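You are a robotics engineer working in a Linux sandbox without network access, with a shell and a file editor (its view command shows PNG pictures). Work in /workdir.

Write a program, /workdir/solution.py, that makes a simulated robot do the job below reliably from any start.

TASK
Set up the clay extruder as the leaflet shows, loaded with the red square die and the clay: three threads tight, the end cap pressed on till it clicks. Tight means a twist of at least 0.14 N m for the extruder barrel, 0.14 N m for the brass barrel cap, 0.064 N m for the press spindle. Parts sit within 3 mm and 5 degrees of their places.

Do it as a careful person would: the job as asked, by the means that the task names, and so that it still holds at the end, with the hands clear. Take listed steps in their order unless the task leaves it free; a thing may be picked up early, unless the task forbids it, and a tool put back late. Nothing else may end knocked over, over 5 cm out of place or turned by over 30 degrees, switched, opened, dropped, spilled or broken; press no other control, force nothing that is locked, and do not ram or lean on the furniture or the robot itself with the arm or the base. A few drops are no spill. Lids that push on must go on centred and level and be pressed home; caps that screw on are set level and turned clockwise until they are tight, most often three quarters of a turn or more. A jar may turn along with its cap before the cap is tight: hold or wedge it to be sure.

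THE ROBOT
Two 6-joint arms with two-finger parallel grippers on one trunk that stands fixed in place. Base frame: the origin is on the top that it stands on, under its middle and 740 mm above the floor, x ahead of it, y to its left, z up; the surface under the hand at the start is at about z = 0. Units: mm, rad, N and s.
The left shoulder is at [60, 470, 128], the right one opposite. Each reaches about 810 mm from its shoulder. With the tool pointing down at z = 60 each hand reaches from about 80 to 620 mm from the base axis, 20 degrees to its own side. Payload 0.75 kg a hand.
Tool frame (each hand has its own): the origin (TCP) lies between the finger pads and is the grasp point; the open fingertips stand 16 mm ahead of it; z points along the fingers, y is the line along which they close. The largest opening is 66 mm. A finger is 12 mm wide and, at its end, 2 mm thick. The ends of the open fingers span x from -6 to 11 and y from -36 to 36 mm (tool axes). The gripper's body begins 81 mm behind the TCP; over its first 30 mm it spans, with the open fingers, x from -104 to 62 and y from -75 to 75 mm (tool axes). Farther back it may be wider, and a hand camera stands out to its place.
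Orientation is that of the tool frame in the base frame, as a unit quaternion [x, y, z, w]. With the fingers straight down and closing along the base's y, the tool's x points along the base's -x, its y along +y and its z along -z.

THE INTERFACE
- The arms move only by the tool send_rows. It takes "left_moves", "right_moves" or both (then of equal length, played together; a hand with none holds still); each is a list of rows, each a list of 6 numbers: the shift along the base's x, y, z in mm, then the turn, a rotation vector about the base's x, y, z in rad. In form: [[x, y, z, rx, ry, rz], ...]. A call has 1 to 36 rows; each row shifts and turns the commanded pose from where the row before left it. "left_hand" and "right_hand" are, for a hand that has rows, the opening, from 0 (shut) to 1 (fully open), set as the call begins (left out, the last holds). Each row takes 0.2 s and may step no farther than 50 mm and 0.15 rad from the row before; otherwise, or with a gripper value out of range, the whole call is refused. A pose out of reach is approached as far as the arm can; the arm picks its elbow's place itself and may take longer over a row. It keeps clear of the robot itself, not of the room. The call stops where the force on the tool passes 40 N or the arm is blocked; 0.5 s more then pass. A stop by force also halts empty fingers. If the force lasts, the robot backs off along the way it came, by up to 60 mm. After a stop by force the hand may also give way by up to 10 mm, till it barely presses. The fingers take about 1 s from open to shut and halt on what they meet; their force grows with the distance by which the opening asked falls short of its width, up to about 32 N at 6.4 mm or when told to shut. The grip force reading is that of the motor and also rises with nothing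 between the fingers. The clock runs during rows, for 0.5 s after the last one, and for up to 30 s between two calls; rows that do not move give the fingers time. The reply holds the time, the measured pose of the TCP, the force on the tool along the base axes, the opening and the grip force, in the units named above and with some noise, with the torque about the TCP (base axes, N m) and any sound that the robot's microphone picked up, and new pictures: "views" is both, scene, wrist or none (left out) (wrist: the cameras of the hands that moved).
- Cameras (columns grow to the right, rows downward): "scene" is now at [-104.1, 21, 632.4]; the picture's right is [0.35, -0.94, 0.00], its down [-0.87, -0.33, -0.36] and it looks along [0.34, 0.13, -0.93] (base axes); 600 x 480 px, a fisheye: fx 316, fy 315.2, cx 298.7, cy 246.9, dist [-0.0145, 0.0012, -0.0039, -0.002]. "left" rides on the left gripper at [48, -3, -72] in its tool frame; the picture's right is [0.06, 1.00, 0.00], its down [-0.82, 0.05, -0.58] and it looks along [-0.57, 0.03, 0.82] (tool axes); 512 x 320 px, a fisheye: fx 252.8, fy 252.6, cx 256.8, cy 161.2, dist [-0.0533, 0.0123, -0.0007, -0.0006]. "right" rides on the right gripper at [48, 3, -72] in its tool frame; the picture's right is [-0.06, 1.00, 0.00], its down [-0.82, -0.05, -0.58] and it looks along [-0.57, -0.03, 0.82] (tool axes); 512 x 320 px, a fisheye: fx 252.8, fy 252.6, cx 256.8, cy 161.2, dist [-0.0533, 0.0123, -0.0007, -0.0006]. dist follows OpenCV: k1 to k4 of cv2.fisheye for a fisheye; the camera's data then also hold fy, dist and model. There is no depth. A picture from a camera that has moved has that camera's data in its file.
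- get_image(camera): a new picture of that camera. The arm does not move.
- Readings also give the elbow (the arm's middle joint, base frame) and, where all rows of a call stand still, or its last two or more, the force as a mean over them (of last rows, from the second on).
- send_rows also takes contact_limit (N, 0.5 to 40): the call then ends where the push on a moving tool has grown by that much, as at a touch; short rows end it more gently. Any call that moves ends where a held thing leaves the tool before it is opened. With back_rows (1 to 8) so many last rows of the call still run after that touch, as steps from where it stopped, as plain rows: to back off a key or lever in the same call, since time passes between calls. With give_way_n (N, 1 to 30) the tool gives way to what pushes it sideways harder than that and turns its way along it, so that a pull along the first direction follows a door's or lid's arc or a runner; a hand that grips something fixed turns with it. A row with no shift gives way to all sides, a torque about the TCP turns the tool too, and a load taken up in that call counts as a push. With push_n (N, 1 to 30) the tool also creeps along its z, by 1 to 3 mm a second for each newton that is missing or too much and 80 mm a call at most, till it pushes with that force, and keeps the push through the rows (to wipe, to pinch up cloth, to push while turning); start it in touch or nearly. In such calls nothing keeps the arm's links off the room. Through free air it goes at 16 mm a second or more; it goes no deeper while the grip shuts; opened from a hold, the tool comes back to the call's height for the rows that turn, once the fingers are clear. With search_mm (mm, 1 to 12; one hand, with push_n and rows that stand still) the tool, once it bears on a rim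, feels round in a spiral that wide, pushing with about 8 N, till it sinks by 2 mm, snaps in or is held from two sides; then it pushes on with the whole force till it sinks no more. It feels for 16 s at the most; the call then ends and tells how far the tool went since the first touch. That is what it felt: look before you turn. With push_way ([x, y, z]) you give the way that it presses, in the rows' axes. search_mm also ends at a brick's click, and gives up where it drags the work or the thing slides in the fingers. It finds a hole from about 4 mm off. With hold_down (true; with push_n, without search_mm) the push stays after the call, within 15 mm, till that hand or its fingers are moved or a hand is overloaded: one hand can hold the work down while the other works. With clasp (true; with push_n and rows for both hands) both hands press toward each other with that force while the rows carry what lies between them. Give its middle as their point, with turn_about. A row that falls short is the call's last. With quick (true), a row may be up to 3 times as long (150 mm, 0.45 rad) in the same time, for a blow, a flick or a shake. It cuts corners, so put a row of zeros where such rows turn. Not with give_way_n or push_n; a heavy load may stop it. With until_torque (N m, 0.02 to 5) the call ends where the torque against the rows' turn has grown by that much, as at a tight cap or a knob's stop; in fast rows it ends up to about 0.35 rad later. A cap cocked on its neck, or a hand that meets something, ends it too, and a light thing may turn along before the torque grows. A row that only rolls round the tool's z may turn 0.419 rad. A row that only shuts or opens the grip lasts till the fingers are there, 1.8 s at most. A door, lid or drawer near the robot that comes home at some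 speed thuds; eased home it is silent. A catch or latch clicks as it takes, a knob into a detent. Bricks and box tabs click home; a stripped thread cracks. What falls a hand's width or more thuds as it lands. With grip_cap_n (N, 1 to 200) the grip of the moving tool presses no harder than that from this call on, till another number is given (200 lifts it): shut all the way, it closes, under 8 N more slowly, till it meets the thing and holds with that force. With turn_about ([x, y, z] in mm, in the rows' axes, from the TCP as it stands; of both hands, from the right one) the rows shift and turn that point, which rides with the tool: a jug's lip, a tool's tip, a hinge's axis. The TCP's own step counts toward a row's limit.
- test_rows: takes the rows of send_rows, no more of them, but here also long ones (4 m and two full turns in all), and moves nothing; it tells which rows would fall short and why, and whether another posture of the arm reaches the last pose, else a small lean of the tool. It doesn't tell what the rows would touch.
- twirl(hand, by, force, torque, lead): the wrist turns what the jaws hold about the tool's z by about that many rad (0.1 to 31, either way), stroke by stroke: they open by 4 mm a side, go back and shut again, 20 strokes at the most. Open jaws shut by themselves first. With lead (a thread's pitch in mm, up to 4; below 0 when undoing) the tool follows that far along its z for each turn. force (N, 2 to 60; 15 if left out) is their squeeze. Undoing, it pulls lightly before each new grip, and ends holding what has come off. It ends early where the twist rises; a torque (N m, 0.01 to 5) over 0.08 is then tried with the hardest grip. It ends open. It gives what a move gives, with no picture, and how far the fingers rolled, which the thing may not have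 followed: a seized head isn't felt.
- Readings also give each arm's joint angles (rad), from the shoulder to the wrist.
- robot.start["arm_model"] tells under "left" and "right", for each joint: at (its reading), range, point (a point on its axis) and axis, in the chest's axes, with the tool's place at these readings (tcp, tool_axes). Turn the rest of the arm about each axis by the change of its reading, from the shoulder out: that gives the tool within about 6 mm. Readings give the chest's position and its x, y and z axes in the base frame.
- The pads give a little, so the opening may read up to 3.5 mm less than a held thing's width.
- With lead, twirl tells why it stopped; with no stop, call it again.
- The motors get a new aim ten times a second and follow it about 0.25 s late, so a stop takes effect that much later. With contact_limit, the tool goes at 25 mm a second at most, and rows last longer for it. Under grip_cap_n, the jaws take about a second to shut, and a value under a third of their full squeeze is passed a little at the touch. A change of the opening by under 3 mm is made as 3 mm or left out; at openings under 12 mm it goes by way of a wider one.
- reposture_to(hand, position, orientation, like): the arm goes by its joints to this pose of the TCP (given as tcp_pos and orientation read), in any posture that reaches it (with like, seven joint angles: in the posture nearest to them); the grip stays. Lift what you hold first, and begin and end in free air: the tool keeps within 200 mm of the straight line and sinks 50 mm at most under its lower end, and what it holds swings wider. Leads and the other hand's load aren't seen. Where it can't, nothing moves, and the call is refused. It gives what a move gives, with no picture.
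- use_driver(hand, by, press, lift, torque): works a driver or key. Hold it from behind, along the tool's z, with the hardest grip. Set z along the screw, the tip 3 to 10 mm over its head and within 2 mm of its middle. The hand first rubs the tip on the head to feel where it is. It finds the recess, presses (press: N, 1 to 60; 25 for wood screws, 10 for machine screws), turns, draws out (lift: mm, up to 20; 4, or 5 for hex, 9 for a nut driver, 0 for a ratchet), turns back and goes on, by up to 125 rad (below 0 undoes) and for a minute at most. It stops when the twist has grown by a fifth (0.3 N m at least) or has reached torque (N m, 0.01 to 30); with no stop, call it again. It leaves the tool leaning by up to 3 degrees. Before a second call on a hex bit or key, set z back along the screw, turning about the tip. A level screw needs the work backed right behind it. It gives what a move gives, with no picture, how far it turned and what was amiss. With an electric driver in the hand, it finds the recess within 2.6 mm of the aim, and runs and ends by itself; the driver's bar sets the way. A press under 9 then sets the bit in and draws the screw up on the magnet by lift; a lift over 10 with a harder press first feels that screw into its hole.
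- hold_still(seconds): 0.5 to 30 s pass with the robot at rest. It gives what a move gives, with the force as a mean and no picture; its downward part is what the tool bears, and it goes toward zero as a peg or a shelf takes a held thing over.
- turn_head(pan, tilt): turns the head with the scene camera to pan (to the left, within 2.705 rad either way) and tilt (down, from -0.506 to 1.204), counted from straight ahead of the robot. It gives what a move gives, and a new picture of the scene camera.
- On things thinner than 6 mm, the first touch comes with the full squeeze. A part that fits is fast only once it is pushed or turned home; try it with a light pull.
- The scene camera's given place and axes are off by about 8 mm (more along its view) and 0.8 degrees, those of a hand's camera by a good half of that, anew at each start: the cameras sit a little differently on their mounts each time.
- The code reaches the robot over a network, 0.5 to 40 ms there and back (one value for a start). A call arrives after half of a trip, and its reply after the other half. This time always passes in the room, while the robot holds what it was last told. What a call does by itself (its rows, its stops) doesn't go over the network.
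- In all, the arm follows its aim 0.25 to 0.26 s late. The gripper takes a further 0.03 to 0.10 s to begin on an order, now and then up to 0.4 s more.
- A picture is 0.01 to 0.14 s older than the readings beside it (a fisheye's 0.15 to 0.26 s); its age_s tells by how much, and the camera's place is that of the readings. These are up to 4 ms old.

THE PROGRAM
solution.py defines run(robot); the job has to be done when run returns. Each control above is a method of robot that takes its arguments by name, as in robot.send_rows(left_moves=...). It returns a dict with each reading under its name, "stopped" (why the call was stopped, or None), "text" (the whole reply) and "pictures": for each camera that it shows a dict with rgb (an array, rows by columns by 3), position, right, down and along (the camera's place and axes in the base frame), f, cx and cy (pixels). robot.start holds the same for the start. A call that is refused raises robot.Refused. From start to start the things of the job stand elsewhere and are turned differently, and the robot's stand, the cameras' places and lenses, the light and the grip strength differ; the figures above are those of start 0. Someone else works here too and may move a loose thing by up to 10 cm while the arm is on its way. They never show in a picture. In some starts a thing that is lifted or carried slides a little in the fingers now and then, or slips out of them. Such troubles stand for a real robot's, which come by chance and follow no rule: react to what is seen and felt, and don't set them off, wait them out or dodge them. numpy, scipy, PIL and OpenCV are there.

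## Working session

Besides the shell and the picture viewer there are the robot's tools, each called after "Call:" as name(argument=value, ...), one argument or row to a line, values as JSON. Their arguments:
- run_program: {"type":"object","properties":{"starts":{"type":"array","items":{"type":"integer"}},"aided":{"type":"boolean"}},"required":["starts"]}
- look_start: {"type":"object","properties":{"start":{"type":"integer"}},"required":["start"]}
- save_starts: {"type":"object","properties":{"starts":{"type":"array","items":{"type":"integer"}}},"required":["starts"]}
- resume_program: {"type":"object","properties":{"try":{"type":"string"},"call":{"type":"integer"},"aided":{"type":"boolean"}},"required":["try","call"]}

Start 0 reads:
t: 0.0
left_tcp_pos: [309.9, 169.9, 238.0]
left_orientation: [0.002, 1.0, 0.006, -0.004]
left_ft_force: [-0.7, -0.1, -0.2]
left_wrist_torque: [0.03, 0.03, -0.01]
left_opening: 66.1
left_finger_force: 0.0
left_joint angles: [0.878, 0.117, 0.0, 1.389, 0.0, 1.649, 0.873]
left_elbow: [120.1, 397.8, 419.0]
right_tcp_pos: [318.3, -151.6, 238.2]
right_orientation: [-0.003, 1.0, -0.006, -0.004]
right_ft_force: [-0.7, -0.7, -0.8]
right_wrist_torque: [0.02, 0.01, -0.01]
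right_opening: 66.1
right_finger_force: 0.1
right_joint angles: [0.89, 0.185, 0.0, 1.299, 0.0, 1.672, 0.883]
right_elbow: [131.9, -381.4, 411.8]
chest position: [-0.1, 0.0, 128.1]
chest axes: [[1.0, 0.0004, 0.0], [-0.0004, 1.0, 0.0], [0.0, 0.0, 1.0]]
head pan, tilt: [0.36, 1.201]
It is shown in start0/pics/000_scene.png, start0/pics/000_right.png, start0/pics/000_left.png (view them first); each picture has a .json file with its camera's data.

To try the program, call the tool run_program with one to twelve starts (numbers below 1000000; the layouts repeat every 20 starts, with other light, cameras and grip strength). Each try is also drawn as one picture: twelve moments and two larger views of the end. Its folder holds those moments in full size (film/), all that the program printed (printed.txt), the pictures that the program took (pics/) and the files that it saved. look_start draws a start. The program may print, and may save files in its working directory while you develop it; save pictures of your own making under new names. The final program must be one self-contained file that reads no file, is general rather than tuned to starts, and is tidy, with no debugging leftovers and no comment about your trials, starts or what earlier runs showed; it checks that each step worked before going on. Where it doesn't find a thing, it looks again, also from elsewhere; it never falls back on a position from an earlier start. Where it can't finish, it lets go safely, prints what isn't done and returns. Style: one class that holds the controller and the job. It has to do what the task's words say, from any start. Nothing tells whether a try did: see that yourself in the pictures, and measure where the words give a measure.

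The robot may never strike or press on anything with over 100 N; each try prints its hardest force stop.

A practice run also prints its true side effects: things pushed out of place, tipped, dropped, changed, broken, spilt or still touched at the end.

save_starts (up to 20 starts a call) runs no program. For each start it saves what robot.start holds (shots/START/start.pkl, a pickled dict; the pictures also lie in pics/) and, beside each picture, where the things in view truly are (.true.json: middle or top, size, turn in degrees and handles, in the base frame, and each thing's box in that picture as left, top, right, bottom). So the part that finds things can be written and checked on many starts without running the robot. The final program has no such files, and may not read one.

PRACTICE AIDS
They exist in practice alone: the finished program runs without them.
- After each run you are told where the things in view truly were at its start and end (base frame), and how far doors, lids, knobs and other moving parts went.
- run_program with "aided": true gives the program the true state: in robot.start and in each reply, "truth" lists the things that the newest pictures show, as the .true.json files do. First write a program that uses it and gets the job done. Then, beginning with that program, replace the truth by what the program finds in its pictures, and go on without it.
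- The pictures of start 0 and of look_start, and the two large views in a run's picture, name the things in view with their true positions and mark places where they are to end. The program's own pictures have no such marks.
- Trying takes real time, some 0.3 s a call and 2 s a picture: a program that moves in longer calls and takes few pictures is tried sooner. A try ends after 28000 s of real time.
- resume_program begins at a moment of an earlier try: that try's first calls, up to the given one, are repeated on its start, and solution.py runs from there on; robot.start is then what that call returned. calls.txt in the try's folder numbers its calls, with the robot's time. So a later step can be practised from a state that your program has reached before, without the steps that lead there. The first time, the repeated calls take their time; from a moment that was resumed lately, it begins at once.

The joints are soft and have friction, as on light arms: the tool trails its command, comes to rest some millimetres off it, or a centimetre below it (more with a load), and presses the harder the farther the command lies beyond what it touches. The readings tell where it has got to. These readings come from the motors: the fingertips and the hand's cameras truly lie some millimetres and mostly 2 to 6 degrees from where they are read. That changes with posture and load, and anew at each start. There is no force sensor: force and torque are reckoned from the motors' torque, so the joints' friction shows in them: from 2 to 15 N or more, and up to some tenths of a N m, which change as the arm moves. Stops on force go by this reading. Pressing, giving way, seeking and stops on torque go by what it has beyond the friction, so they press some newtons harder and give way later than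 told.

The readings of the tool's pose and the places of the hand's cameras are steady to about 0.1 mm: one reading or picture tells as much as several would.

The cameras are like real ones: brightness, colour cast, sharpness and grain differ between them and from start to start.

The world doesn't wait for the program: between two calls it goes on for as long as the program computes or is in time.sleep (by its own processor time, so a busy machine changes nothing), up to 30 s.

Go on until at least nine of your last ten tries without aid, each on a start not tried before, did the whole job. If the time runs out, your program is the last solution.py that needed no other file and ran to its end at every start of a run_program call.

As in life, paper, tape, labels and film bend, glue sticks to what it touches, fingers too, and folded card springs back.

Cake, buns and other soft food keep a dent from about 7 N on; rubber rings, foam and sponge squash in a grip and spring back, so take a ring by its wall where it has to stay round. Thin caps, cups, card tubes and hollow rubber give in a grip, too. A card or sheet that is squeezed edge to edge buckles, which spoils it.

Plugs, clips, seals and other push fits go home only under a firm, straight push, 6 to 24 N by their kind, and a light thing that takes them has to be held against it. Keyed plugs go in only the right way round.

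```bash
cd /workdir; ls -laR . | head -50; cat start0/pics/*.json; nproc; free -g; python3 -V; pip list 2>/dev/null
```

```text
.:
total 16
drwxr-xr-x  4 agent agent 4096 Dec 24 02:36 .
drwxr-xr-x 22 root  root  4096 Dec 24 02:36 ..
drwxr-xr-x  2 agent agent 4096 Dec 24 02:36 pics
drwxr-xr-x  3 agent agent 4096 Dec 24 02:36 start0

./pics:
total 8
drwxr-xr-x 2 agent agent 4096 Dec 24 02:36 .
drwxr-xr-x 4 agent agent 4096 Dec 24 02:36 ..

./start0:
total 12
drwxr-xr-x 3 agent agent 4096 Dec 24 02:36 .
drwxr-xr-x 4 agent agent 4096 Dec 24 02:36 ..
drwxr-xr-x 2 agent agent 4096 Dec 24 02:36 pics

./start0/pics:
total 924
drwxr-xr-x 2 agent agent   4096 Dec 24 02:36 .
drwxr-xr-x 3 agent agent   4096 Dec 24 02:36 ..
-rw-r--r-- 1 agent agent    273 Jan  1  1970 000_left.json
-rw-r--r-- 1 agent agent 265571 Jan  1  1970 000_left.png
-rw-r--r-- 1 agent agent    276 Jan  1  1970 000_right.json
-rw-r--r-- 1 agent agent 213174 Jan  1  1970 000_right.png
-rw-r--r-- 1 agent agent    271 Jan  1  1970 000_scene.json
-rw-r--r-- 1 agent agent 441591 Jan  1  1970 000_scene.png
{"position": [262.5, 165.7, 308.7], "right": [-0.0564, 0.9983, 0.0123], "down": [0.8219, 0.0394, 0.5683], "along": [0.5668, 0.0421, -0.8228], "f": 252.8, "cx": 256.8, "cy": 161.2, "fy": 252.6, "dist": [-0.0533, 0.0123, -0.0007, -0.0006], "model": "fisheye", "age_s": 0.213}{"position": [270.8, -148.3, 310.0], "right": [0.0546, 0.9985, -0.0125], "down": [0.8217, -0.0378, 0.5687], "along": [0.5674, -0.0414, -0.8224], "f": 252.8, "cx": 256.8, "cy": 161.2, "fy": 252.6, "dist": [-0.0533, 0.0123, -0.0007, -0.0006], "model": "fisheye", "age_s": 0.218}{"position": [-104.1, 21.0, 632.4], "right": [0.3524, -0.9359, 0.0], "down": [-0.8723, -0.3284, -0.3624], "along": [0.3391, 0.1277, -0.932], "f": 316.0, "cx": 298.7, "cy": 246.9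, "fy": 315.2, "dist": [-0.0145, 0.0012, -0.0039, -0.002], "model": "fisheye", "age_s": 0.205}2
               total        used        free      shared  buff/cache   available
Mem:               3           0           3           0           0           3
Swap:              0           0           0
Python 3.13.15
```

View /workdir/start0/pics/000_scene.png

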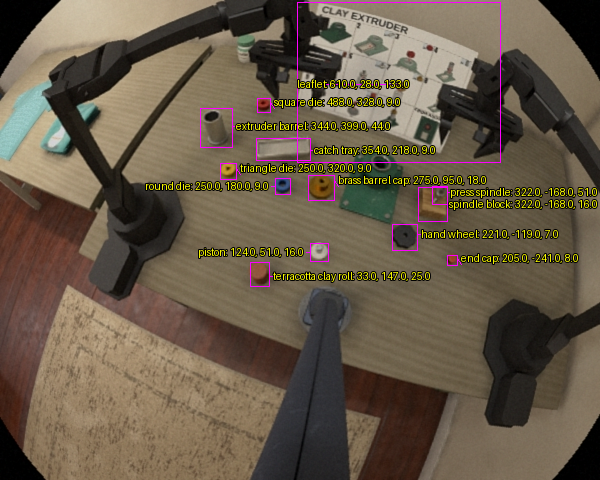

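View /workdir/start0/pics/000_right.png

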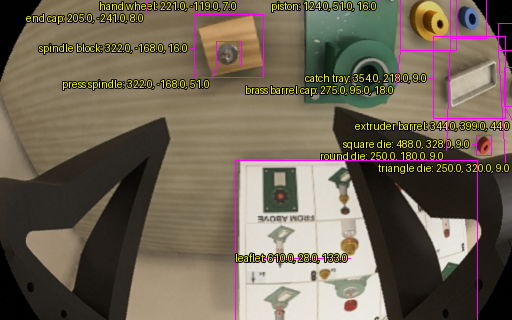

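View /workdir/start0/pics/000_left.png

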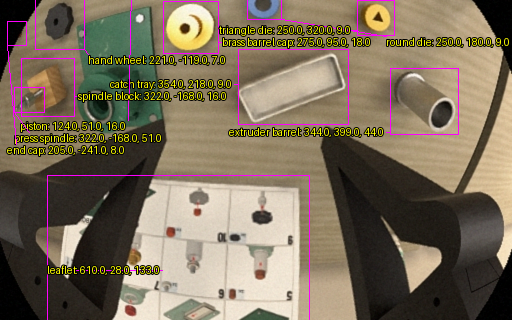

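Call:
save_starts(
  starts=[0,1,2,3,4,5,6,7,8,9,10,11,12,13,14,15,16,17,18,19],
)

```text
shots/0: start.pkl, pics/000_scene.true.json, pics/000_right.true.json, pics/000_left.true.json
shots/1: start.pkl, pics/000_scene.true.json, pics/000_right.true.json, pics/000_left.true.json
shots/2: start.pkl, pics/000_scene.true.json, pics/000_right.true.json, pics/000_left.true.json
shots/3: start.pkl, pics/000_scene.true.json, pics/000_right.true.json, pics/000_left.true.json
shots/4: start.pkl, pics/000_scene.true.json, pics/000_right.true.json, pics/000_left.true.json
shots/5: start.pkl, pics/000_scene.true.json, pics/000_right.true.json, pics/000_left.true.json
shots/6: start.pkl, pics/000_scene.true.json, pics/000_right.true.json, pics/000_left.true.json
shots/7: start.pkl, pics/000_scene.true.json, pics/000_right.true.json, pics/000_left.true.json
shots/8: start.pkl, pics/000_scene.true.json, pics/000_right.true.json, pics/000_left.true.json
shots/9: start.pkl, pics/000_scene.true.json, pics/000_right.true.json, pics/000_left.true.json
shots/10: start.pkl, pics/000_scene.true.json, pics/000_right.true.json, pics/000_left.true.json
shots/11: start.pkl, pics/000_scene.true.json, pics/000_right.true.json, pics/000_left.true.json
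shots/12: start.pkl, pics/000_scene.true.json, pics/000_right.true.json, pics/000_left.true.json
shots/13: start.pkl, pics/000_scene.true.json, pics/000_right.true.json, pics/000_left.true.json
shots/14: start.pkl, pics/000_scene.true.json, pics/000_right.true.json, pics/000_left.true.json
shots/15: start.pkl, pics/000_scene.true.json, pics/000_right.true.json, pics/000_left.true.json
shots/16: start.pkl, pics/000_scene.true.json, pics/000_right.true.json, pics/000_left.true.json
shots/17: start.pkl, pics/000_scene.true.json, pics/000_right.true.json, pics/000_left.true.json
shots/18: start.pkl, pics/000_scene.true.json, pics/000_right.true.json, pics/000_left.true.json
shots/19: start.pkl, pics/000_scene.true.json, pics/000_right.true.json, pics/000_left.true.json
```

```bash
cd /workdir; ls -R shots | head -40; cat shots/0/pics/*scene*.true.json; python3 -c "
import pickle
s=pickle.load(open('shots/0/start.pkl','rb'))
for k,v in s.items():
    if k=='pictures':
        for c,p in v.items(): print(c,{a:(b if a!='rgb' else b.shape) for a,b in p.items()})
    else: print(k,':',v)
"; python3 -c "import cv2,scipy,numpy,PIL;print(cv2.__version__,scipy.__version__,numpy.__version__,PIL.__version__)"; python3 -c "import matplotlib"; which gcc g++ cc
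```

```text
shots:
0
1
10
11
12
13
14
15
16
17
18
19
2
3
4
5
6
7
8
9

shots/0:
pics
start.pkl

shots/0/pics:
000_left.json
000_left.png
000_left.true.json
000_right.json
000_right.png
000_right.true.json
000_scene.json
000_scene.png
000_scene.true.json

shots/1:
pics
start.pkl
{"time_s": 0.0, "things": [{"name": "catch tray", "centre": [354.0, 218.0, 9.0], "size": [50.0, 130.0, 18.0], "yaw": -155.0, "tilt": 0, "foot_top_z": [0.0, 18.0], "box": [256, 138, 310, 160]}, {"name": "square die", "centre": [488.0, 328.0, 9.0], "size": [36.0, 36.0, 18.0], "yaw": -71.0, "tilt": 0, "foot_top_z": [0.0, 18.0], "box": [257, 98, 270, 112]}, {"name": "terracotta clay roll", "centre": [33.0, 147.0, 25.0], "size": [35.0, 35.0, 50.0], "yaw": 127.0, "tilt": 0, "foot_top_z": [0.0, 50.0], "box": [250, 262, 269, 286]}, {"name": "piston", "centre": [124.0, 51.0, 16.0], "size": [36.0, 36.0, 32.0], "yaw": -53.0, "tilt": 0, "foot_top_z": [0.0, 32.0], "box": [310, 243, 328, 261]}, {"name": "hand wheel", "centre": [221.0, -119.0, 7.0], "size": [58.0, 58.0, 14.0], "yaw": -129.0, "tilt": 0, "foot_top_z": [0.0, 14.0], "box": [392, 224, 417, 250]}, {"name": "extruder barrel", "centre": [344.0, 399.0, 44.0], "size": [56.0, 56.0, 88.0], "yaw": 6.0, "tilt": 0, "foot_top_z": [0.0, 88.0], "box": [200, 108, 232, 147]}, {"name": "brass barrel cap", "centre": [275.0, 95.0, 18.0], "size": [58.0, 58.0, 36.0], "yaw": 75.0, "tilt": 0, "foot_top_z": [0.0, 36.0], "box": [308, 175, 334, 200]}, {"name": "press spindle", "centre": [322.0, -168.0, 51.0], "size": [22.0, 22.0, 89.0], "yaw": -82.0, "tilt": 0, "foot_top_z": [6.0, 95.0], "box": [432, 186, 447, 204]}, {"name": "end cap", "centre": [205.0, -241.0, 8.0], "size": [20.0, 20.0, 15.0], "yaw": 87.0, "tilt": 0, "foot_top_z": [0.0, 15.0], "box": [447, 255, 457, 265]},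 {"name": "spindle block", "centre": [322.0, -168.0, 16.0], "size": [60.0, 60.0, 32.0], "yaw": -82.0, "tilt": 0, "foot_top_z": [0.0, 32.0], "box": [418, 187, 447, 221]}, {"name": "round die", "centre": [250.0, 180.0, 9.0], "size": [36.0, 36.0, 18.0], "yaw": -90.0, "tilt": 0, "foot_top_z": [0.0, 18.0], "box": [275, 178, 290, 194]}, {"name": "triangle die", "centre": [250.0, 320.0, 9.0], "size": [36.0, 36.0, 18.0], "yaw": -90.0, "tilt": 0, "foot_top_z": [0.0, 18.0], "box": [220, 163, 236, 179]}, {"name": "leaflet", "centre": [610.0, 28.0, 133.0], "size": [420.0, 193.0, 265.0], "yaw": -93.0, "tilt": 0, "foot_top_z": [0.0, 265.0], "box": [297, 2, 500, 162]}]}stopped : None
text : t: 0.0
left_tcp_pos: [309.9, 169.9, 238.0]
left_orientation: [0.002, 1.0, 0.006, -0.004]
left_ft_force: [-0.7, -0.1, -0.2]
left_wrist_torque: [0.03, 0.03, -0.01]
left_opening: 66.1
left_finger_force: 0.0
left_joint angles: [0.878, 0.117, 0.0, 1.389, 0.0, 1.649, 0.873]
left_elbow: [120.1, 397.8, 419.0]
right_tcp_pos: [318.3, -151.6, 238.2]
right_orientation: [-0.003, 1.0, -0.006, -0.004]
right_ft_force: [-0.7, -0.7, -0.8]
right_wrist_torque: [0.02, 0.01, -0.01]
right_opening: 66.1
right_finger_force: 0.1
right_joint angles: [0.89, 0.185, 0.0, 1.299, 0.0, 1.672, 0.883]
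right_elbow: [131.9, -381.4, 411.8]
chest position: [-0.1, 0.0, 128.1]
chest axes: [[1.0, 0.0004, 0.0], [-0.0004, 1.0, 0.0], [0.0, 0.0, 1.0]]
head pan, tilt: [0.36, 1.201]
t : 0.0
left_tcp_pos : [309.9, 169.9, 238.0]
left_orientation : [0.002, 1.0, 0.006, -0.004]
left_ft_force : [-0.7, -0.1, -0.2]
left_wrist_torque : [0.03, 0.03, -0.01]
left_opening : 66.1
left_finger_force : 0.0
left_joint angles : [0.878, 0.117, 0.0, 1.389, 0.0, 1.649, 0.873]
left_elbow : [120.1, 397.8, 419.0]
right_tcp_pos : [318.3, -151.6, 238.2]
right_orientation : [-0.003, 1.0, -0.006, -0.004]
right_ft_force : [-0.7, -0.7, -0.8]
right_wrist_torque : [0.02, 0.01, -0.01]
right_opening : 66.1
right_finger_force : 0.1
right_joint angles : [0.89, 0.185, 0.0, 1.299, 0.0, 1.672, 0.883]
right_elbow : [131.9, -381.4, 411.8]
chest position : [-0.1, 0.0, 128.1]
chest axes : [[1.0, 0.0004, 0.0], [-0.0004, 1.0, 0.0], [0.0, 0.0, 1.0]]
head pan, tilt : [0.36, 1.201]
scene {'position': array([-104.1,   21. ,  632.4]), 'right': array([ 0.3524, -0.9359,  0.    ]), 'down': array([-0.8723, -0.3284, -0.3624]), 'along': array([ 0.3391,  0.1277, -0.932 ]), 'f': 316.0, 'cx': 298.7, 'cy': 246.9, 'fy': 315.2, 'dist': array([-0.0145,  0.0012, -0.0039, -0.002 ]), 'model': 'fisheye', 'age_s': 0.205, 'rgb': (480, 600, 3)}
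right {'position': array([ 270.8, -148.3,  310. ]), 'right': array([ 0.0546,  0.9985, -0.0125]), 'down': array([ 0.8217, -0.0378,  0.5687]), 'along': array([ 0.5674, -0.0414, -0.8224]), 'f': 252.8, 'cx': 256.8, 'cy': 161.2, 'fy': 252.6, 'dist': array([-0.0533,  0.0123, -0.0007, -0.0006]), 'model': 'fisheye', 'age_s': 0.218, 'rgb': (320, 512, 3)}
left {'position': array([262.5, 165.7, 308.7]), 'right': array([-0.0564,  0.9983,  0.0123]), 'down': array([0.8219, 0.0394, 0.5683]), 'along': array([ 0.5668,  0.0421, -0.8228]), 'f': 252.8, 'cx': 256.8, 'cy': 161.2, 'fy': 252.6, 'dist': array([-0.0533,  0.0123, -0.0007, -0.0006]), 'model': 'fisheye', 'age_s': 0.213, 'rgb': (320, 512, 3)}
arm_model : {'left': {'at': [0.87703, 0.11764, 0.0, 1.39015, -0.00087, 1.64916, 0.87301], 'range': [[-3.05433, 3.05433], [-1.81514, 1.22173], [0.0, 0.0], [0.03491, 3.10669], [-3.05433, 3.05433], [-1.8326, 2.19911], [-3.05433, 3.05433]], 'point': [[60.0, 470.0, -48.0], [60.0, 470.0, 0.0], [60.0, 470.0, 0.0], [120.3, 397.5, 291.0], [248.0, 244.0, 303.6], [311.8, 167.3, 309.9], [310.8, 168.5, 205.1]], 'axis': [[0.0, 0.0, -1.0], [0.7689, 0.6394, 0.0], [0.0, 0.0, 0.0], [0.7689, 0.6394, 0.0], [-0.6381, 0.7673, -0.063], [0.7688, 0.6394, 0.0008], [0.0092, -0.0123, 0.9999]], 'slides': [False, False, False, False, False, False, False], 'tcp': [310.0, 169.7, 110.1], 'tool_axes': [[-1.0, 0.0031, 0.0084], [0.0032, 0.9999, 0.0123], [-0.0084, 0.0123, -0.9999]]}, 'right': {'at': [0.88959, 0.1857, 0.0, 1.29818, -0.0007, 1.6722, 0.88366], 'range': [[-3.05433, 3.05433], [-1.81514, 1.22173], [0.0, 0.0], [0.03491, 3.10669], [-3.05433, 3.05433], [-1.8326, 2.19911], [-3.05433, 3.05433]], 'point': [[60.0, -470.0, -48.0], [60.0, -470.0, 0.0], [60.0, -470.0, 0.0], [131.7, -381.5, 283.9], [257.2, -226.7, 301.2], [319.9, -149.3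, 309.9], [319.0, -150.6, 205.2]], 'axis': [[0.0, 0.0, 1.0], [-0.7769, 0.6297, 0.0], [0.0, 0.0, 0.0], [-0.7769, 0.6297, 0.0], [0.6273, 0.7739, 0.0868], [-0.7768, 0.6297, -0.0006], [-0.0087, -0.0117, -0.9999]], 'slides': [False, False, False, False, False, False, False], 'tcp': [318.2, -151.7, 110.2], 'tool_axes': [[-1.0, -0.0052, 0.0079], [-0.0053, 0.9999, -0.0117], [-0.0079, -0.0117, -0.9999]]}}
4.12.0 1.16.1 2.3.5 12.3.0Traceback (most recent call last):
  File "<string>", line 1, in <module>
    import matplotlib
ModuleNotFoundError: No module named 'matplotlib'
which: no gcc in (/usr/local/sbin:/usr/local/bin:/usr/sbin:/usr/bin:/sbin:/bin)
which: no g++ in (/usr/local/sbin:/usr/local/bin:/usr/sbin:/usr/bin:/sbin:/bin)
which: no cc in (/usr/local/sbin:/usr/local/bin:/usr/sbin:/usr/bin:/sbin:/bin)
```

```bash
cd /workdir; mkdir -p work; cat > work/m.py <<'E'
import pickle,cv2,numpy as np,json
for g in range(5):
    ims=[]
    for s in range(4*g,4*g+4):
        d=pickle.load(open(f'shots/{s}/start.pkl','rb'))
        im=d['pictures']['scene']['rgb'][:,:,::-1].copy()
        cv2.putText(im,str(s),(5,25),0,0.8,(0,255,255),2)
        ims.append(im)
    cv2.imwrite(f'work/sc{g}.png',np.vstack([np.hstack(ims[:2]),np.hstack(ims[2:])]))
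names=["catch tray","square die","terracotta clay roll","piston","hand wheel","extruder barrel","brass barrel cap","press spindle","end cap","round die","triangle die","leaflet"]
for s in range(20):
    T={}
    for c in ('scene','left','right'):
        for t in json.load(open(f'shots/{s}/pics/000_{c}.true.json'))['things']: T[t['name']]=t
    d=pickle.load(open(f'shots/{s}/start.pkl','rb'))
    print(s,d['head pan, tilt'],d['pictures']['scene']['position'], [ (n,) for n in T if n not in names and n!='spindle block'])
    print('   ',' '.join(f"{n.split()[-1] if 'die' not in n else n.split()[0]}({T[n]['centre'][0]:.0f},{T[n]['centre'][1]:.0f};{T[n]['yaw']:.0f})" if n in T else n+'??' for n in names))
E
python3 work/m.py
```

```text
0 [0.36, 1.201] [-104.1   21.   632.4] []
    tray(354,218;-155) square(488,328;-71) roll(33,147;127) piston(124,51;-53) wheel(221,-119;-129) barrel(344,399;6) cap(275,95;75) spindle(322,-168;-82) cap(205,-241;87) round(250,180;-90) triangle(250,320;-90) leaflet(610,28;-93)
1 [-0.529, 1.201] [-108.5  -30.2  632.4] []
    tray(144,117;73) square(208,-134;-69) roll(415,202;-61) piston(442,137;45) wheel(484,-289;161) barrel(341,272;76) cap(147,-333;125) spindle(445,-102;-84) cap(126,-131;-121) round(250,180;-90) triangle(250,320;-90) leaflet(626,91;-91)
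2 [-0.166, 0.997] [-85.5 -12.6 646.2] [('celadon glaze jar',)]
    tray(206,-172;-8) square(271,28;152) roll(454,225;162) piston(68,-163;-148) wheel(335,-472;95) barrel(322,112;-39) cap(343,-271;112) spindle(308,-178;-67) cap(482,-386;-137) round(250,130;-90) triangle(250,270;-90) leaflet??
3 [-0.082, 1.108] [-93.   -5.4 638.2] []
    tray(188,175;18) square(391,212;-61) roll(454,61;78) piston(169,-59;50) wheel(490,-275;-99) barrel(455,408;38) cap(141,-322;-40) spindle(400,-35;-120) cap(436,-165;-2) round(250,280;-90) triangle(250,420;-90) leaflet(639,128;-88)
4 [0.166, 1.049] [-89.2  11.8 642.5] []
    tray(285,173;17) square(377,194;-54) roll(459,300;59) piston(407,96;14) wheel(350,-329;-8) barrel(43,106;166) cap(134,-65;89) spindle(250,-147;-109) cap(114,-291;61) round(200,180;-90) triangle(200,320;-90) leaflet(608,5;-88)
5 [0.26, 1.126] [-96.4  16.8 637. ] []
    tray(397,241;-27) square(171,-46;99) roll(341,54;77) piston(233,-316;40) wheel(274,-409;-162) barrel(442,-84;119) cap(156,-170;-123) spindle(337,-193;-64) cap(456,47;-168) round(250,130;-90) triangle(250,270;-90) leaflet(626,39;-99)
6 [0.063, 0.993] [-84.4   4.7 646.5] []
    tray(339,213;167) square(193,384;63) roll(237,296;-158) piston(95,-214;-163) wheel(199,-371;172) barrel(400,18;-86) cap(235,105;-162) spindle(237,-160;-93) cap(230,-242;-150) round(150,180;-90) triangle(150,320;-90) leaflet(554,16;-92)
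7 [0.131, 1.15] [-96.7   8.3 635.5] []
    tray(174,62;-178) square(403,356;36) roll(397,125;-157) piston(186,-129;-165) wheel(456,-395;28) barrel(314,100;-104) cap(59,-165;-163) spindle(396,-166;-88) cap(288,-199;-21) round(250,180;-90) triangle(250,320;-90) leaflet(584,-104;-86)
8 [0.511, 0.923] [-89.7  39.3 652. ] []
    tray(271,225;-16) square(112,350;-125) roll(34,114;-25) piston(107,203;-167) wheel(117,-265;73) barrel(308,449;-176) cap(347,-136;127) spindle(231,-104;-90) cap(51,-104;-13) round(150,280;-90) triangle(150,420;-90) leaflet(526,95;-86)
9 [-0.07, 1.07] [-90.   -4.9 640.9] []
    tray(359,196;-113) square(255,424;168) roll(114,295;95) piston(136,184;70) wheel(335,-240;127) barrel(405,-74;157) cap(112,46;95) spindle(237,-155;-110) cap(232,-228;-55) round(200,230;-90) triangle(200,370;-90) leaflet(577,-66;-93)
10 [0.215, 0.942] [-82.6  16.9 650.4] []
    tray(433,-43;164) square(160,245;-97) roll(437,242;41) piston(452,116;172) wheel(118,-123;128) barrel(298,159;-73) cap(415,-298;70) spindle(290,-155;-77) cap(167,-21;-100) round(250,230;-90) triangle(250,370;-90) leaflet(662,25;-89)
11 [-0.002, 1.18] [-9.860e+01 -2.000e-01  6.336e+02] []
    tray(353,241;28) square(-24,240;99) roll(246,207;28) piston(104,-8;-1) wheel(253,-281;177) barrel(363,75;175) cap(97,-231;-121) spindle(302,-98;-102) cap(278,-12;173) round(150,280;-90) triangle(150,420;-90) leaflet(530,61;-88)
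12 [0.408, 1.201] [-105.2   23.7  632.4] []
    tray(199,175;-89) square(-26,134;-45) roll(368,217;88) piston(334,-210;96) wheel(382,-100;-177) barrel(73,98;97) cap(40,-250;80) spindle(185,-84;-102) cap(191,-329;-41) round(150,280;-90) triangle(150,420;-90) leaflet(503,179;-88)
13 [0.143, 1.0] [-85.5  10.7 645.9] []
    tray(201,178;-71) square(338,277;-174) roll(403,461;-6) piston(110,263;-22) wheel(239,-273;18) barrel(301,371;155) cap(107,-174;24) spindle(345,-29;-114) cap(285,-104;-154) round(200,280;-90) triangle(200,420;-90) leaflet(566,76;-87)
14 [-0.063, 1.023] [-86.4  -4.6 644.2] []
    tray(427,250;-118) square(310,288;111) roll(88,303;-44) piston(132,144;-58) wheel(278,-322;-15) barrel(468,75;-144) cap(433,-257;149) spindle(400,-46;-97) cap(315,-9;141) round(250,280;-90) triangle(250,420;-90) leaflet(630,66;-93)
15 [-0.265, 1.201] [-102.4  -15.6  632.4] []
    tray(378,391;99) square(232,-94;53) roll(268,257;-159) piston(382,109;4) wheel(253,-252;-5) barrel(-24,122;-60) cap(278,150;-42) spindle(372,-97;-87) cap(146,-39;58) round(200,230;-90) triangle(200,370;-90) leaflet(560,61;-91)
16 [-0.084, 1.201] [-100.5   -5.1  632.4] []
    tray(132,-1;-6) square(498,105;-171) roll(320,211;-53) piston(339,-371;-75) wheel(258,-234;161) barrel(443,241;93) cap(158,-266;-102) spindle(263,-125;-99) cap(206,47;148) round(250,180;-90) triangle(250,320;-90) leaflet(644,-73;-88)
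17 [0.298, 0.969] [-86.   22.8 648.4] []
    tray(328,171;88) square(126,319;9) roll(189,236;-87) piston(437,39;4) wheel(406,-325;58) barrel(448,362;23) cap(163,-255;155) spindle(256,-25;-92) cap(422,-246;-175) round(250,280;-90) triangle die?? leaflet(600,90;-88)
18 [0.482, 1.035] [-95.5  33.8 643.4] []
    tray(183,89;-5) square(150,237;116) roll(446,229;-147) piston(136,-119;165) wheel(478,-120;112) barrel(407,351;38) cap(291,-167;80) spindle(378,-65;-109) cap(254,-300;96) round(250,280;-90) triangle(250,420;-90) leaflet(629,69;-90)
19 [0.291, 1.201] [-102.8   17.2  632.4] []
    tray(322,140;-87) square(198,87;42) roll(158,308;118) piston(90,-156;155) wheel(317,-225;105) barrel(434,191;1) cap(177,-18;-144) spindle(370,-87;-119) cap(135,-322;-20) round(250,230;-90) triangle(250,370;-90) leaflet(624,-77;-80)
```

View /workdir/work/sc0.png

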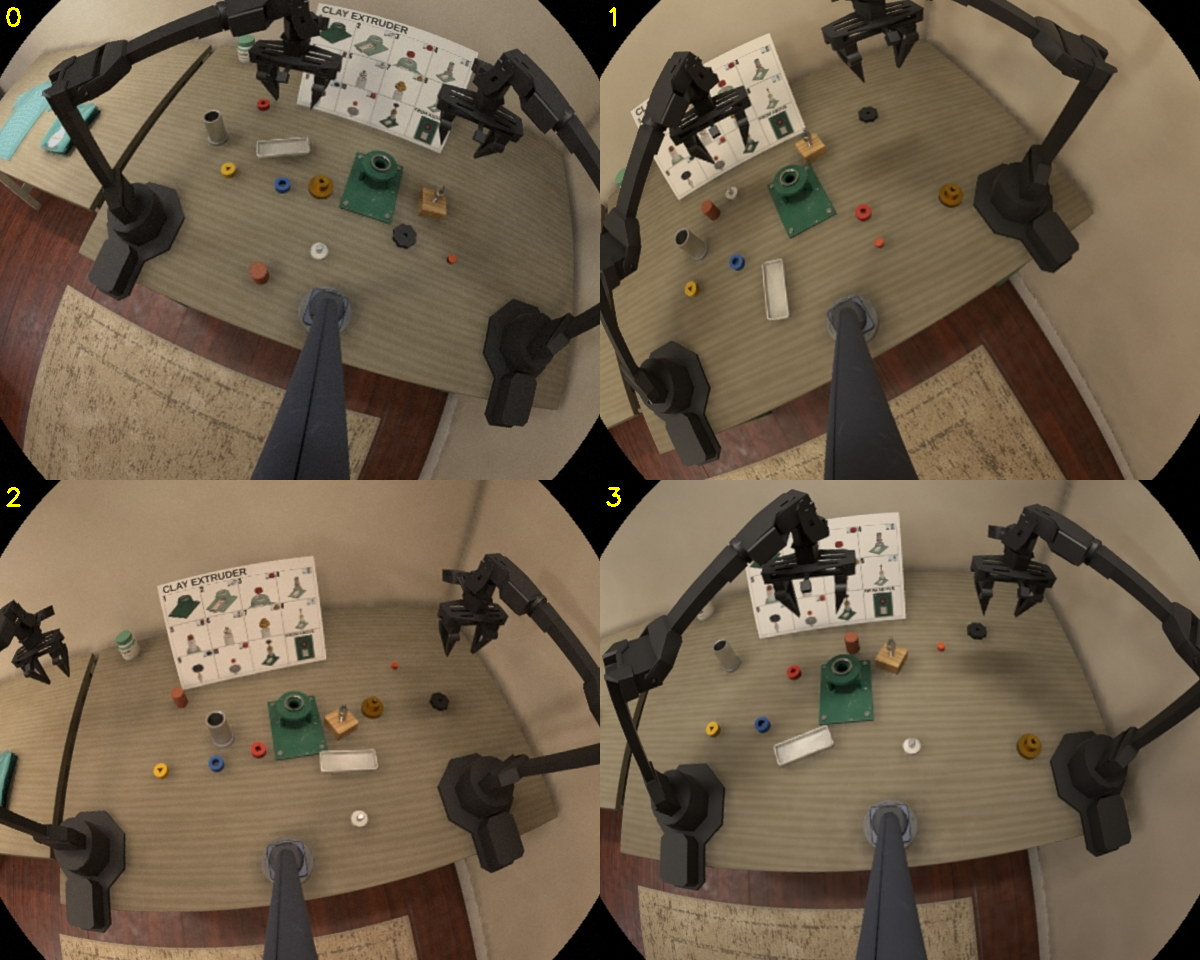

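```bash
cd /workdir; cat > work/lib0.py <<'E'
import numpy as np, cv2, pickle
from scipy.spatial.transform import Rotation as Rot
DOWN=np.array([[-1,0,0],[0,1,0],[0,0,-1.]])
class B:
    def __init__(s,robot):
        s.r=robot; s.last=robot.start; s.n=0
    def pose(s,h):
        return np.array(s.last[h+'_tcp_pos']),Rot.from_quat(s.last[h+'_orientation']).as_matrix()
    def move(s,h,p,R,step=30,**k):
        p0,R0=s.pose(h)
        d=np.array(p)-p0; rv=Rot.from_matrix(R@R0.T).as_rotvec()
        n=int(max(1,np.ceil(np.linalg.norm(d)/step),np.ceil(np.linalg.norm(rv)/.12)))
        rows=[list(map(float,np.r_[d,rv]/n))]*n
        s.last=s.r.send_rows(**{h+'_moves':rows},**k)
        print('move',h,np.round(p),'->',s.last[h+'_tcp_pos'],s.last['stopped'])
        return s.last
    def snap(s,c,name):
        r=s.r.get_image(camera=c); p=r['pictures'][c]
        cv2.imwrite(name+'.png',p['rgb'][:,:,::-1]); pickle.dump(r,open(name+'.pkl','wb'))
        return p
E
cat work/lib0.py > solution.py; cat >> solution.py <<'E'
def run(robot):
    b=B(robot)
    print(b.r.send_rows(left_moves=[[0,0,0,0,0,0]])['text'])
    R=Rot.from_euler('y',-20,degrees=True).as_matrix()@DOWN
    b.move('right',[320,-300,250],DOWN)
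    i=0
    for (x,z) in ((500,215),(470,165),(440,130)):
        for y in (170,80,-10,-100):
            b.move('left',[x,y,z],R)
            b.snap('left',f'leaf{i}'); i+=1
        b.move('left',[400,0,250],R)
E
```

```text
(no output)
```

Call:
run_program(
  starts=[0],
  aided=true,
)

```text
start 0: the program ran to its end; ended at 21 s after 29 calls; force stops 0; side effects: none; picture: runs/002_start0/film.png
truly, at the start (base frame, mm): catch tray middle [354.0, 218.0, 9.0], turned -155.0 degrees; square die middle [488.0, 328.0, 9.0], turned -71.0 degrees; terracotta clay roll middle [33.0, 147.0, 25.0], turned 127.0 degrees; piston middle [124.0, 51.0, 16.0], turned -53.0 degrees; hand wheel middle [221.0, -119.0, 7.0], turned -129.0 degrees; extruder barrel middle [344.0, 399.0, 44.0], turned 6.0 degrees; brass barrel cap middle [275.0, 95.0, 18.0], turned 75.0 degrees; press spindle middle [322.0, -168.0, 51.0], turned -82.0 degrees; end cap middle [205.0, -241.0, 8.0], turned 87.0 degrees; spindle block middle [322.0, -168.0, 16.0], turned -82.0 degrees; round die middle [250.0, 180.0, 9.0], turned -90.0 degrees; triangle die middle [250.0, 320.0, 9.0], turned -90.0 degrees; leaflet middle [610.0, 28.0, 133.0], turned -93.0 degrees
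truly, at the end (base frame, mm): catch tray middle [354.0, 218.0, 9.0], turned -155.0 degrees; square die middle [488.0, 328.0, 9.0], turned -71.0 degrees; terracotta clay roll middle [33.0, 147.0, 25.0], turned 127.0 degrees; piston middle [124.0, 51.0, 16.0], turned -53.0 degrees; hand wheel middle [221.0, -119.0, 7.0], turned -129.0 degrees; extruder barrel middle [344.0, 399.0, 44.0], turned 6.0 degrees; brass barrel cap middle [275.0, 95.0, 18.0], turned 75.0 degrees; press spindle middle [322.0, -168.0, 51.0], turned -82.0 degrees; end cap middle [205.0, -241.0, 8.0], turned 87.0 degrees; leaflet middle [610.0, 28.0, 133.0], turned -93.0 degrees; spindle block middle [322.0, -168.0, 16.0], turned -82.0 degrees; round die middle [250.0, 180.0, 9.0], turned -90.0 degrees; triangle die middle [250.0, 320.0, 9.0], turned -90.0 degrees
t: 0.8
left_tcp_pos: [310.1, 169.9, 238.0]
left_orientation: [0.002, 1.0, 0.006, -0.004]
left_ft_force: [0.1, -0.8, -0.4]
left_mean force: [0.52, -0.17, -0.01]
left_wrist_torque: [-0.03, -0.02, -0.02]
left_opening: 66.1
left_finger_force: 0.1
left_joint angles: [0.878, 0.117, 0.0, 1.391, -0.002, 1.649, 0.873]
left_elbow: [120.0, 397.0, 419.0]
right_tcp_pos: [318.2, -151.7, 238.2]
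right_orientation: [-0.003, 1.0, -0.006, -0.004]
right_ft_force: [1.1, 0.9, -1.0]
right_mean force: [0.34, 0.44, 0.29]
right_wrist_torque: [0.03, -0.01, 0.03]
right_opening: 66.1
right_finger_force: 0.0
right_joint angles: [0.89, 0.185, 0.0, 1.299, 0.0, 1.672, 0.883]
right_elbow: [132.0, -382.0, 412.0]
left joints allow a turn about the tool's z of: [3.84, -2.094]
chest position: [-0.1, 0.0, 128.1]
chest axes: [[1.0, 0.0, 0.0], [0.0, 1.0, 0.0], [0.0, 0.0, 1.0]]
head pan, tilt: [0.36, 1.201]
move right [ 320 -300  250] -> [321.2, -298.1, 252.4] None
move left [500 170 215] -> [496.4, 169.9, 211.1] None
move left [500  80 215] -> [502.8, 79.7, 217.6] None
move left [500 -10 215] -> [503.5, 79.7, 216.0] None
move left [ 500 -100  215] -> [502.9, 79.1, 215.9] None
move left [400   0 250] -> [479.7, 61.2, 222.2] None
move left [470 170 165] -> [470.8, 171.8, 156.6] None
move left [470  80 165] -> [468.1, 81.6, 173.4] None
move left [470 -10 165] -> [471.3, 24.0, 168.5] None
move left [ 470 -100  165] -> [471.2, 23.9, 167.3] None
move left [400   0 250] -> [457.8, 20.1, 172.5] None
move left [440 170 130] -> [438.7, 171.8, 132.5] None
move left [440  80 130] -> [439.7, 82.9, 134.5] None
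move left [440 -10 130] -> [440.2, -10.8, 128.1] None
move left [ 440 -100  130] -> [441.5, -12.5, 127.7] None
move left [400   0 250] -> [435.9, -10.7, 127.2] None
```

```bash
cd /workdir; ls runs/002_start0 runs/002_start0/*/ | head -80; cat runs/002_start0/calls.txt | head -40; python3 -c "
import cv2,numpy as np
ims=[cv2.imread(f'runs/002_start0/leaf{i}.png')[::-1,::-1] for i in range(12)]
cv2.imwrite('work/a.png',np.vstack([np.hstack(ims[i*3:i*3+3]) for i in range(4)]))"
```

```text
runs/002_start0:
calls.txt
film
film.png
leaf0.pkl
leaf0.png
leaf1.pkl
leaf1.png
leaf10.pkl
leaf10.png
leaf11.pkl
leaf11.png
leaf2.pkl
leaf2.png
leaf3.pkl
leaf3.png
leaf4.pkl
leaf4.png
leaf5.pkl
leaf5.png
leaf6.pkl
leaf6.png
leaf7.pkl
leaf7.png
leaf8.pkl
leaf8.png
leaf9.pkl
leaf9.png
pics
printed.txt
solution.py

runs/002_start0/film/:
00_0s.png
01_0s.png
02_6s.png
03_6s.png
04_6s.png
05_11s.png
06_11s.png
07_18s.png
08_18s.png
09_18s.png
10_21s.png
11_21s.png

runs/002_start0/pics/:
000_left.json
000_left.png
000_right.json
000_right.png
000_scene.json
000_scene.png
004_left.json
004_left.png
007_left.json
007_left.png
009_left.json
009_left.png
011_left.json
011_left.png
014_left.json
014_left.png
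017_left.json
017_left.png
019_left.json
019_left.png
021_left.json
021_left.png
024_left.json
024_left.png
027_left.json
027_left.png
029_left.json
029_left.png
031_left.json
031_left.png
1 0.8 s send_rows
2 2.4 s send_rows
3 4.4 s send_rows
4 4.4 s get_image
5 5.8 s send_rows
6 5.8 s get_image
7 6.6 s send_rows
8 6.6 s get_image
9 7.4 s send_rows
10 7.5 s get_image
11 8.4 s send_rows
12 10.0 s send_rows
13 10.1 s get_image
14 11.4 s send_rows
15 11.5 s get_image
16 12.7 s send_rows
17 12.7 s get_image
18 13.5 s send_rows
19 13.5 s get_image
20 14.3 s send_rows
21 16.2 s send_rows
22 16.3 s get_image
23 17.6 s send_rows
24 17.7 s get_image
25 19.1 s send_rows
26 19.1 s get_image
27 19.9 s send_rows
28 19.9 s get_image
29 20.7 s send_rows
```

View /workdir/work/a.png

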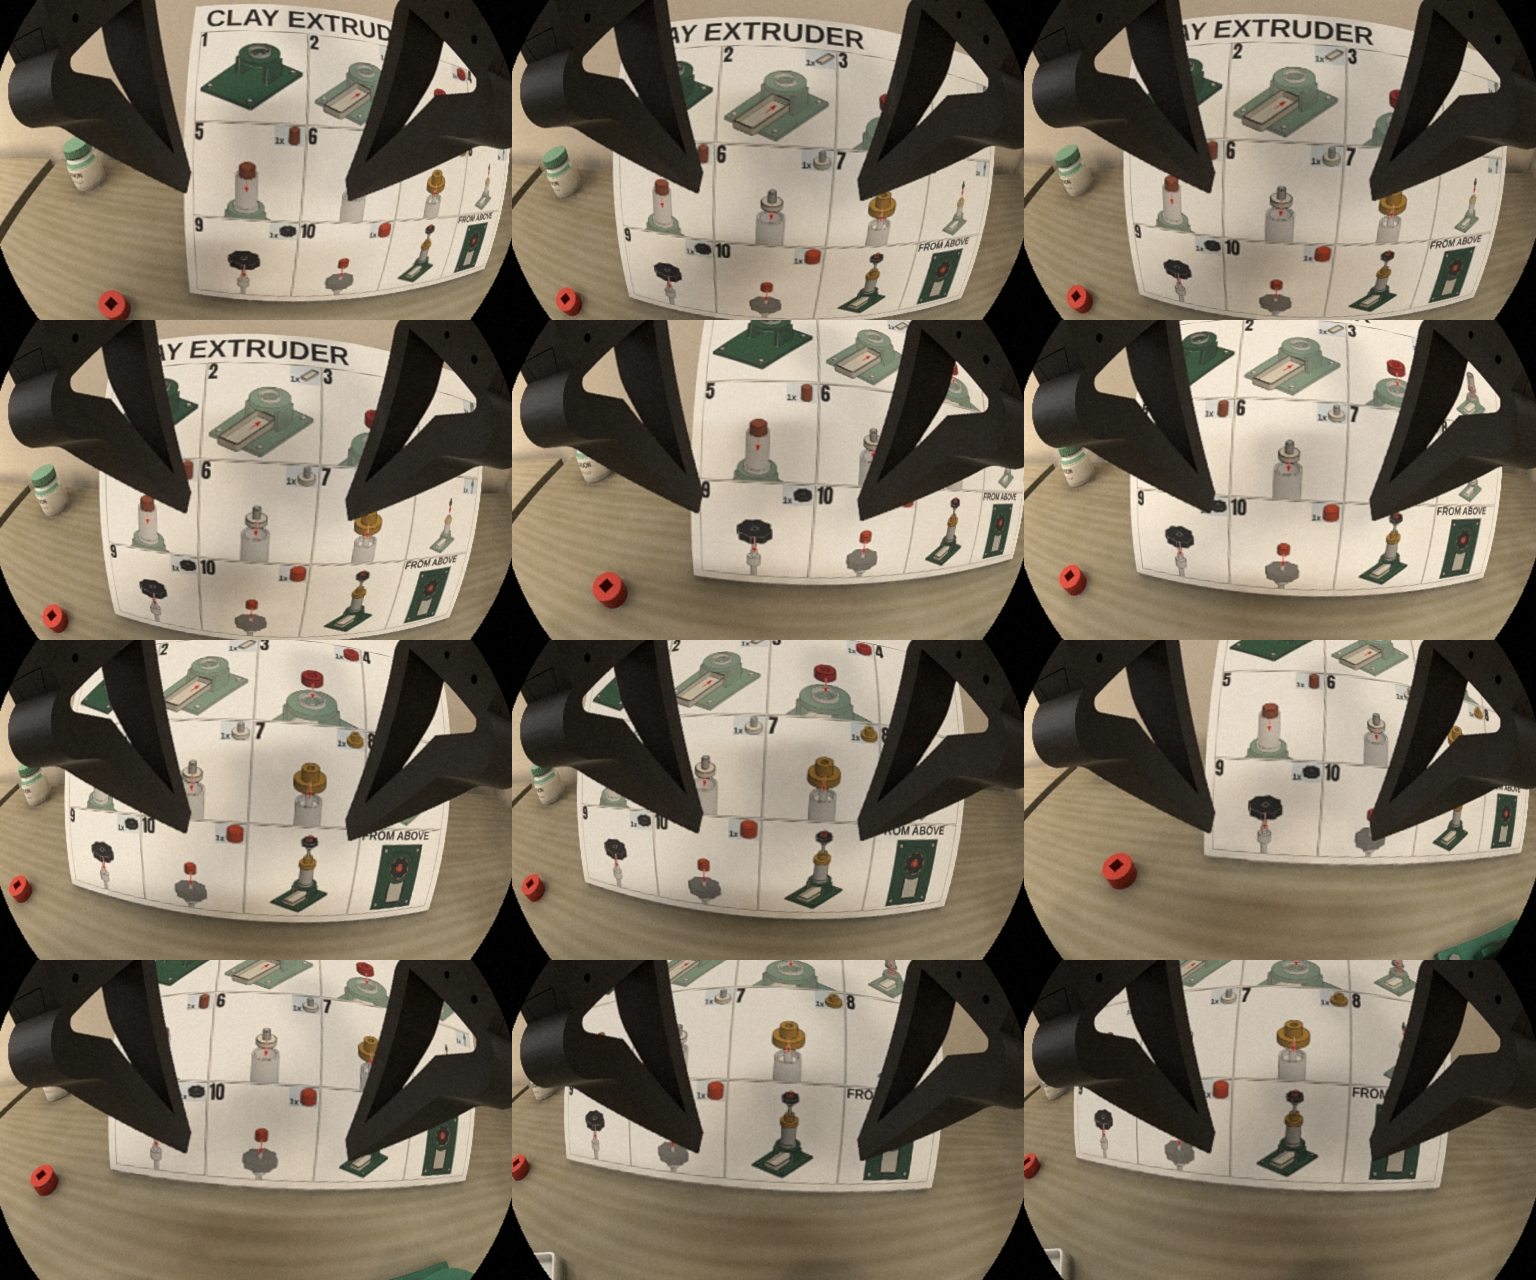

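View /workdir/runs/002_start0/film.png

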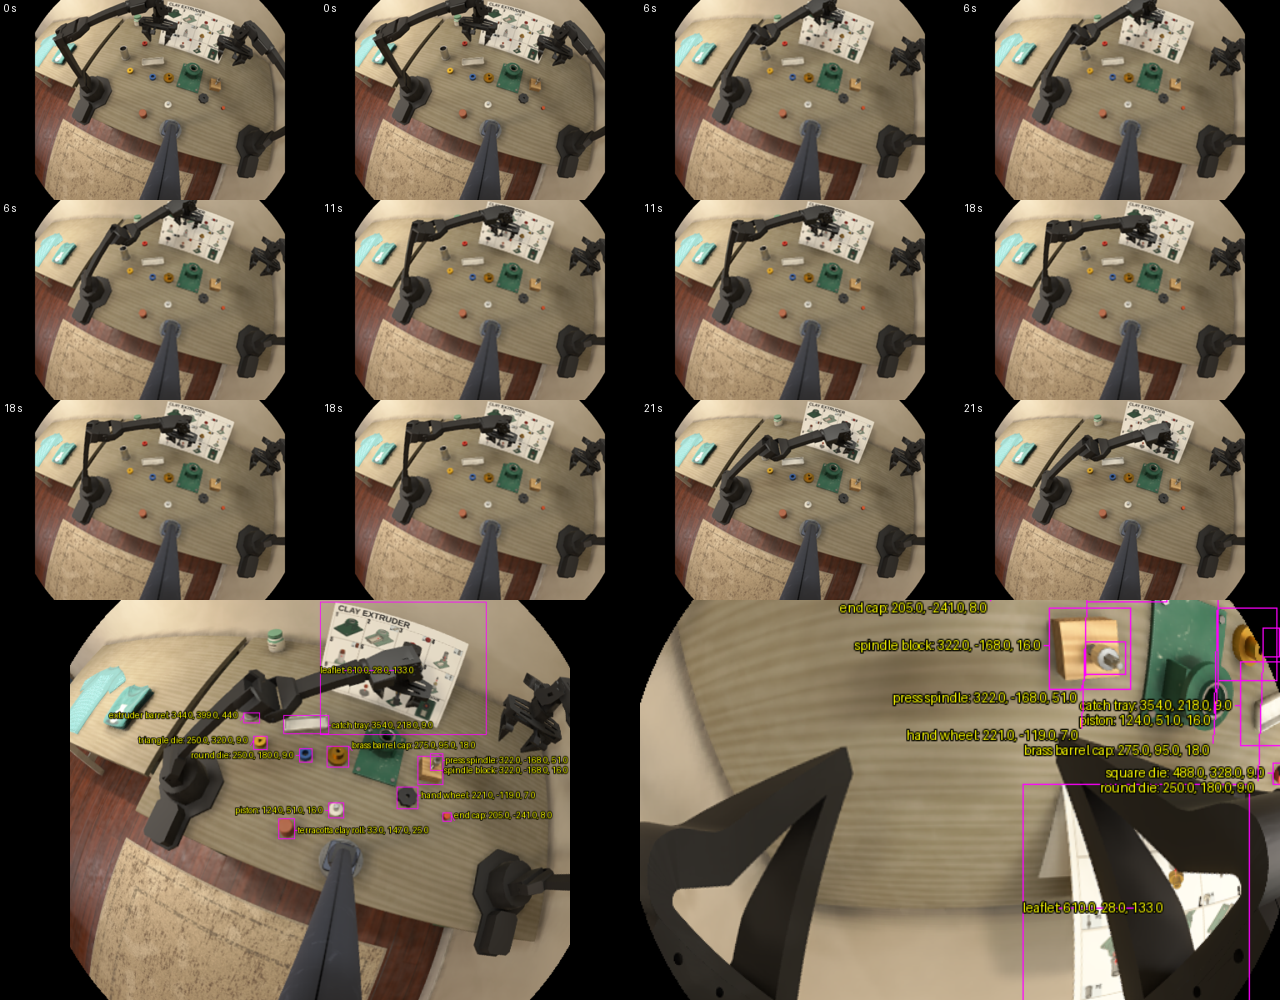

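```bash
cd /workdir; python3 -c "
import pickle
r=pickle.load(open('runs/002_start0/leaf5.pkl','rb'))
print(r.keys()); print(r['text']); print(r['truth'])"
```

```text
dict_keys(['stopped', 'text', 'taken', 'truth', 'pictures'])
taken
[{'name': 'catch tray', 'centre': [354.0, 218.0, 9.0], 'size': [50.0, 130.0, 18.0], 'yaw': -155.0, 'tilt': 0, 'foot_top_z': [0.0, 18.0]}, {'name': 'square die', 'centre': [488.0, 328.0, 9.0], 'size': [36.0, 36.0, 18.0], 'yaw': -71.0, 'tilt': 0, 'foot_top_z': [0.0, 18.0]}, {'name': 'terracotta clay roll', 'centre': [33.0, 147.0, 25.0], 'size': [35.0, 35.0, 50.0], 'yaw': 127.0, 'tilt': 0, 'foot_top_z': [0.0, 50.0]}, {'name': 'piston', 'centre': [124.0, 51.0, 16.0], 'size': [36.0, 36.0, 32.0], 'yaw': -53.0, 'tilt': 0, 'foot_top_z': [0.0, 32.0]}, {'name': 'hand wheel', 'centre': [221.0, -119.0, 7.0], 'size': [58.0, 58.0, 14.0], 'yaw': -129.0, 'tilt': 0, 'foot_top_z': [0.0, 14.0]}, {'name': 'extruder barrel', 'centre': [344.0, 399.0, 44.0], 'size': [56.0, 56.0, 88.0], 'yaw': 6.0, 'tilt': 0, 'foot_top_z': [0.0, 88.0]}, {'name': 'brass barrel cap', 'centre': [275.0, 95.0, 18.0], 'size': [58.0, 58.0, 36.0], 'yaw': 75.0, 'tilt': 0, 'foot_top_z': [0.0, 36.0]}, {'name': 'press spindle', 'centre': [322.0, -168.0, 51.0], 'size': [22.0, 22.0, 89.0], 'yaw': -82.0, 'tilt': 0, 'foot_top_z': [6.0, 95.0]}, {'name': 'end cap', 'centre': [205.0, -241.0, 8.0], 'size': [20.0, 20.0, 15.0], 'yaw': 87.0, 'tilt': 0, 'foot_top_z': [0.0, 15.0]}, {'name': 'leaflet', 'centre': [610.0, 28.0, 133.0], 'size': [420.0, 193.0, 265.0], 'yaw': -93.0, 'tilt': 0, 'foot_top_z': [0.0, 265.0]}, {'name': 'spindle block', 'centre': [322.0, -168.0, 16.0], 'size': [60.0, 60.0, 32.0], 'yaw': -82.0, 'tilt': 0, 'foot_top_z': [0.0, 32.0]}, {'name': 'round die', 'centre': [250.0, 180.0, 9.0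], 'size': [36.0, 36.0, 18.0], 'yaw': -90.0, 'tilt': 0, 'foot_top_z': [0.0, 18.0]}, {'name': 'triangle die', 'centre': [250.0, 320.0, 9.0], 'size': [36.0, 36.0, 18.0], 'yaw': -90.0, 'tilt': 0, 'foot_top_z': [0.0, 18.0]}]
```

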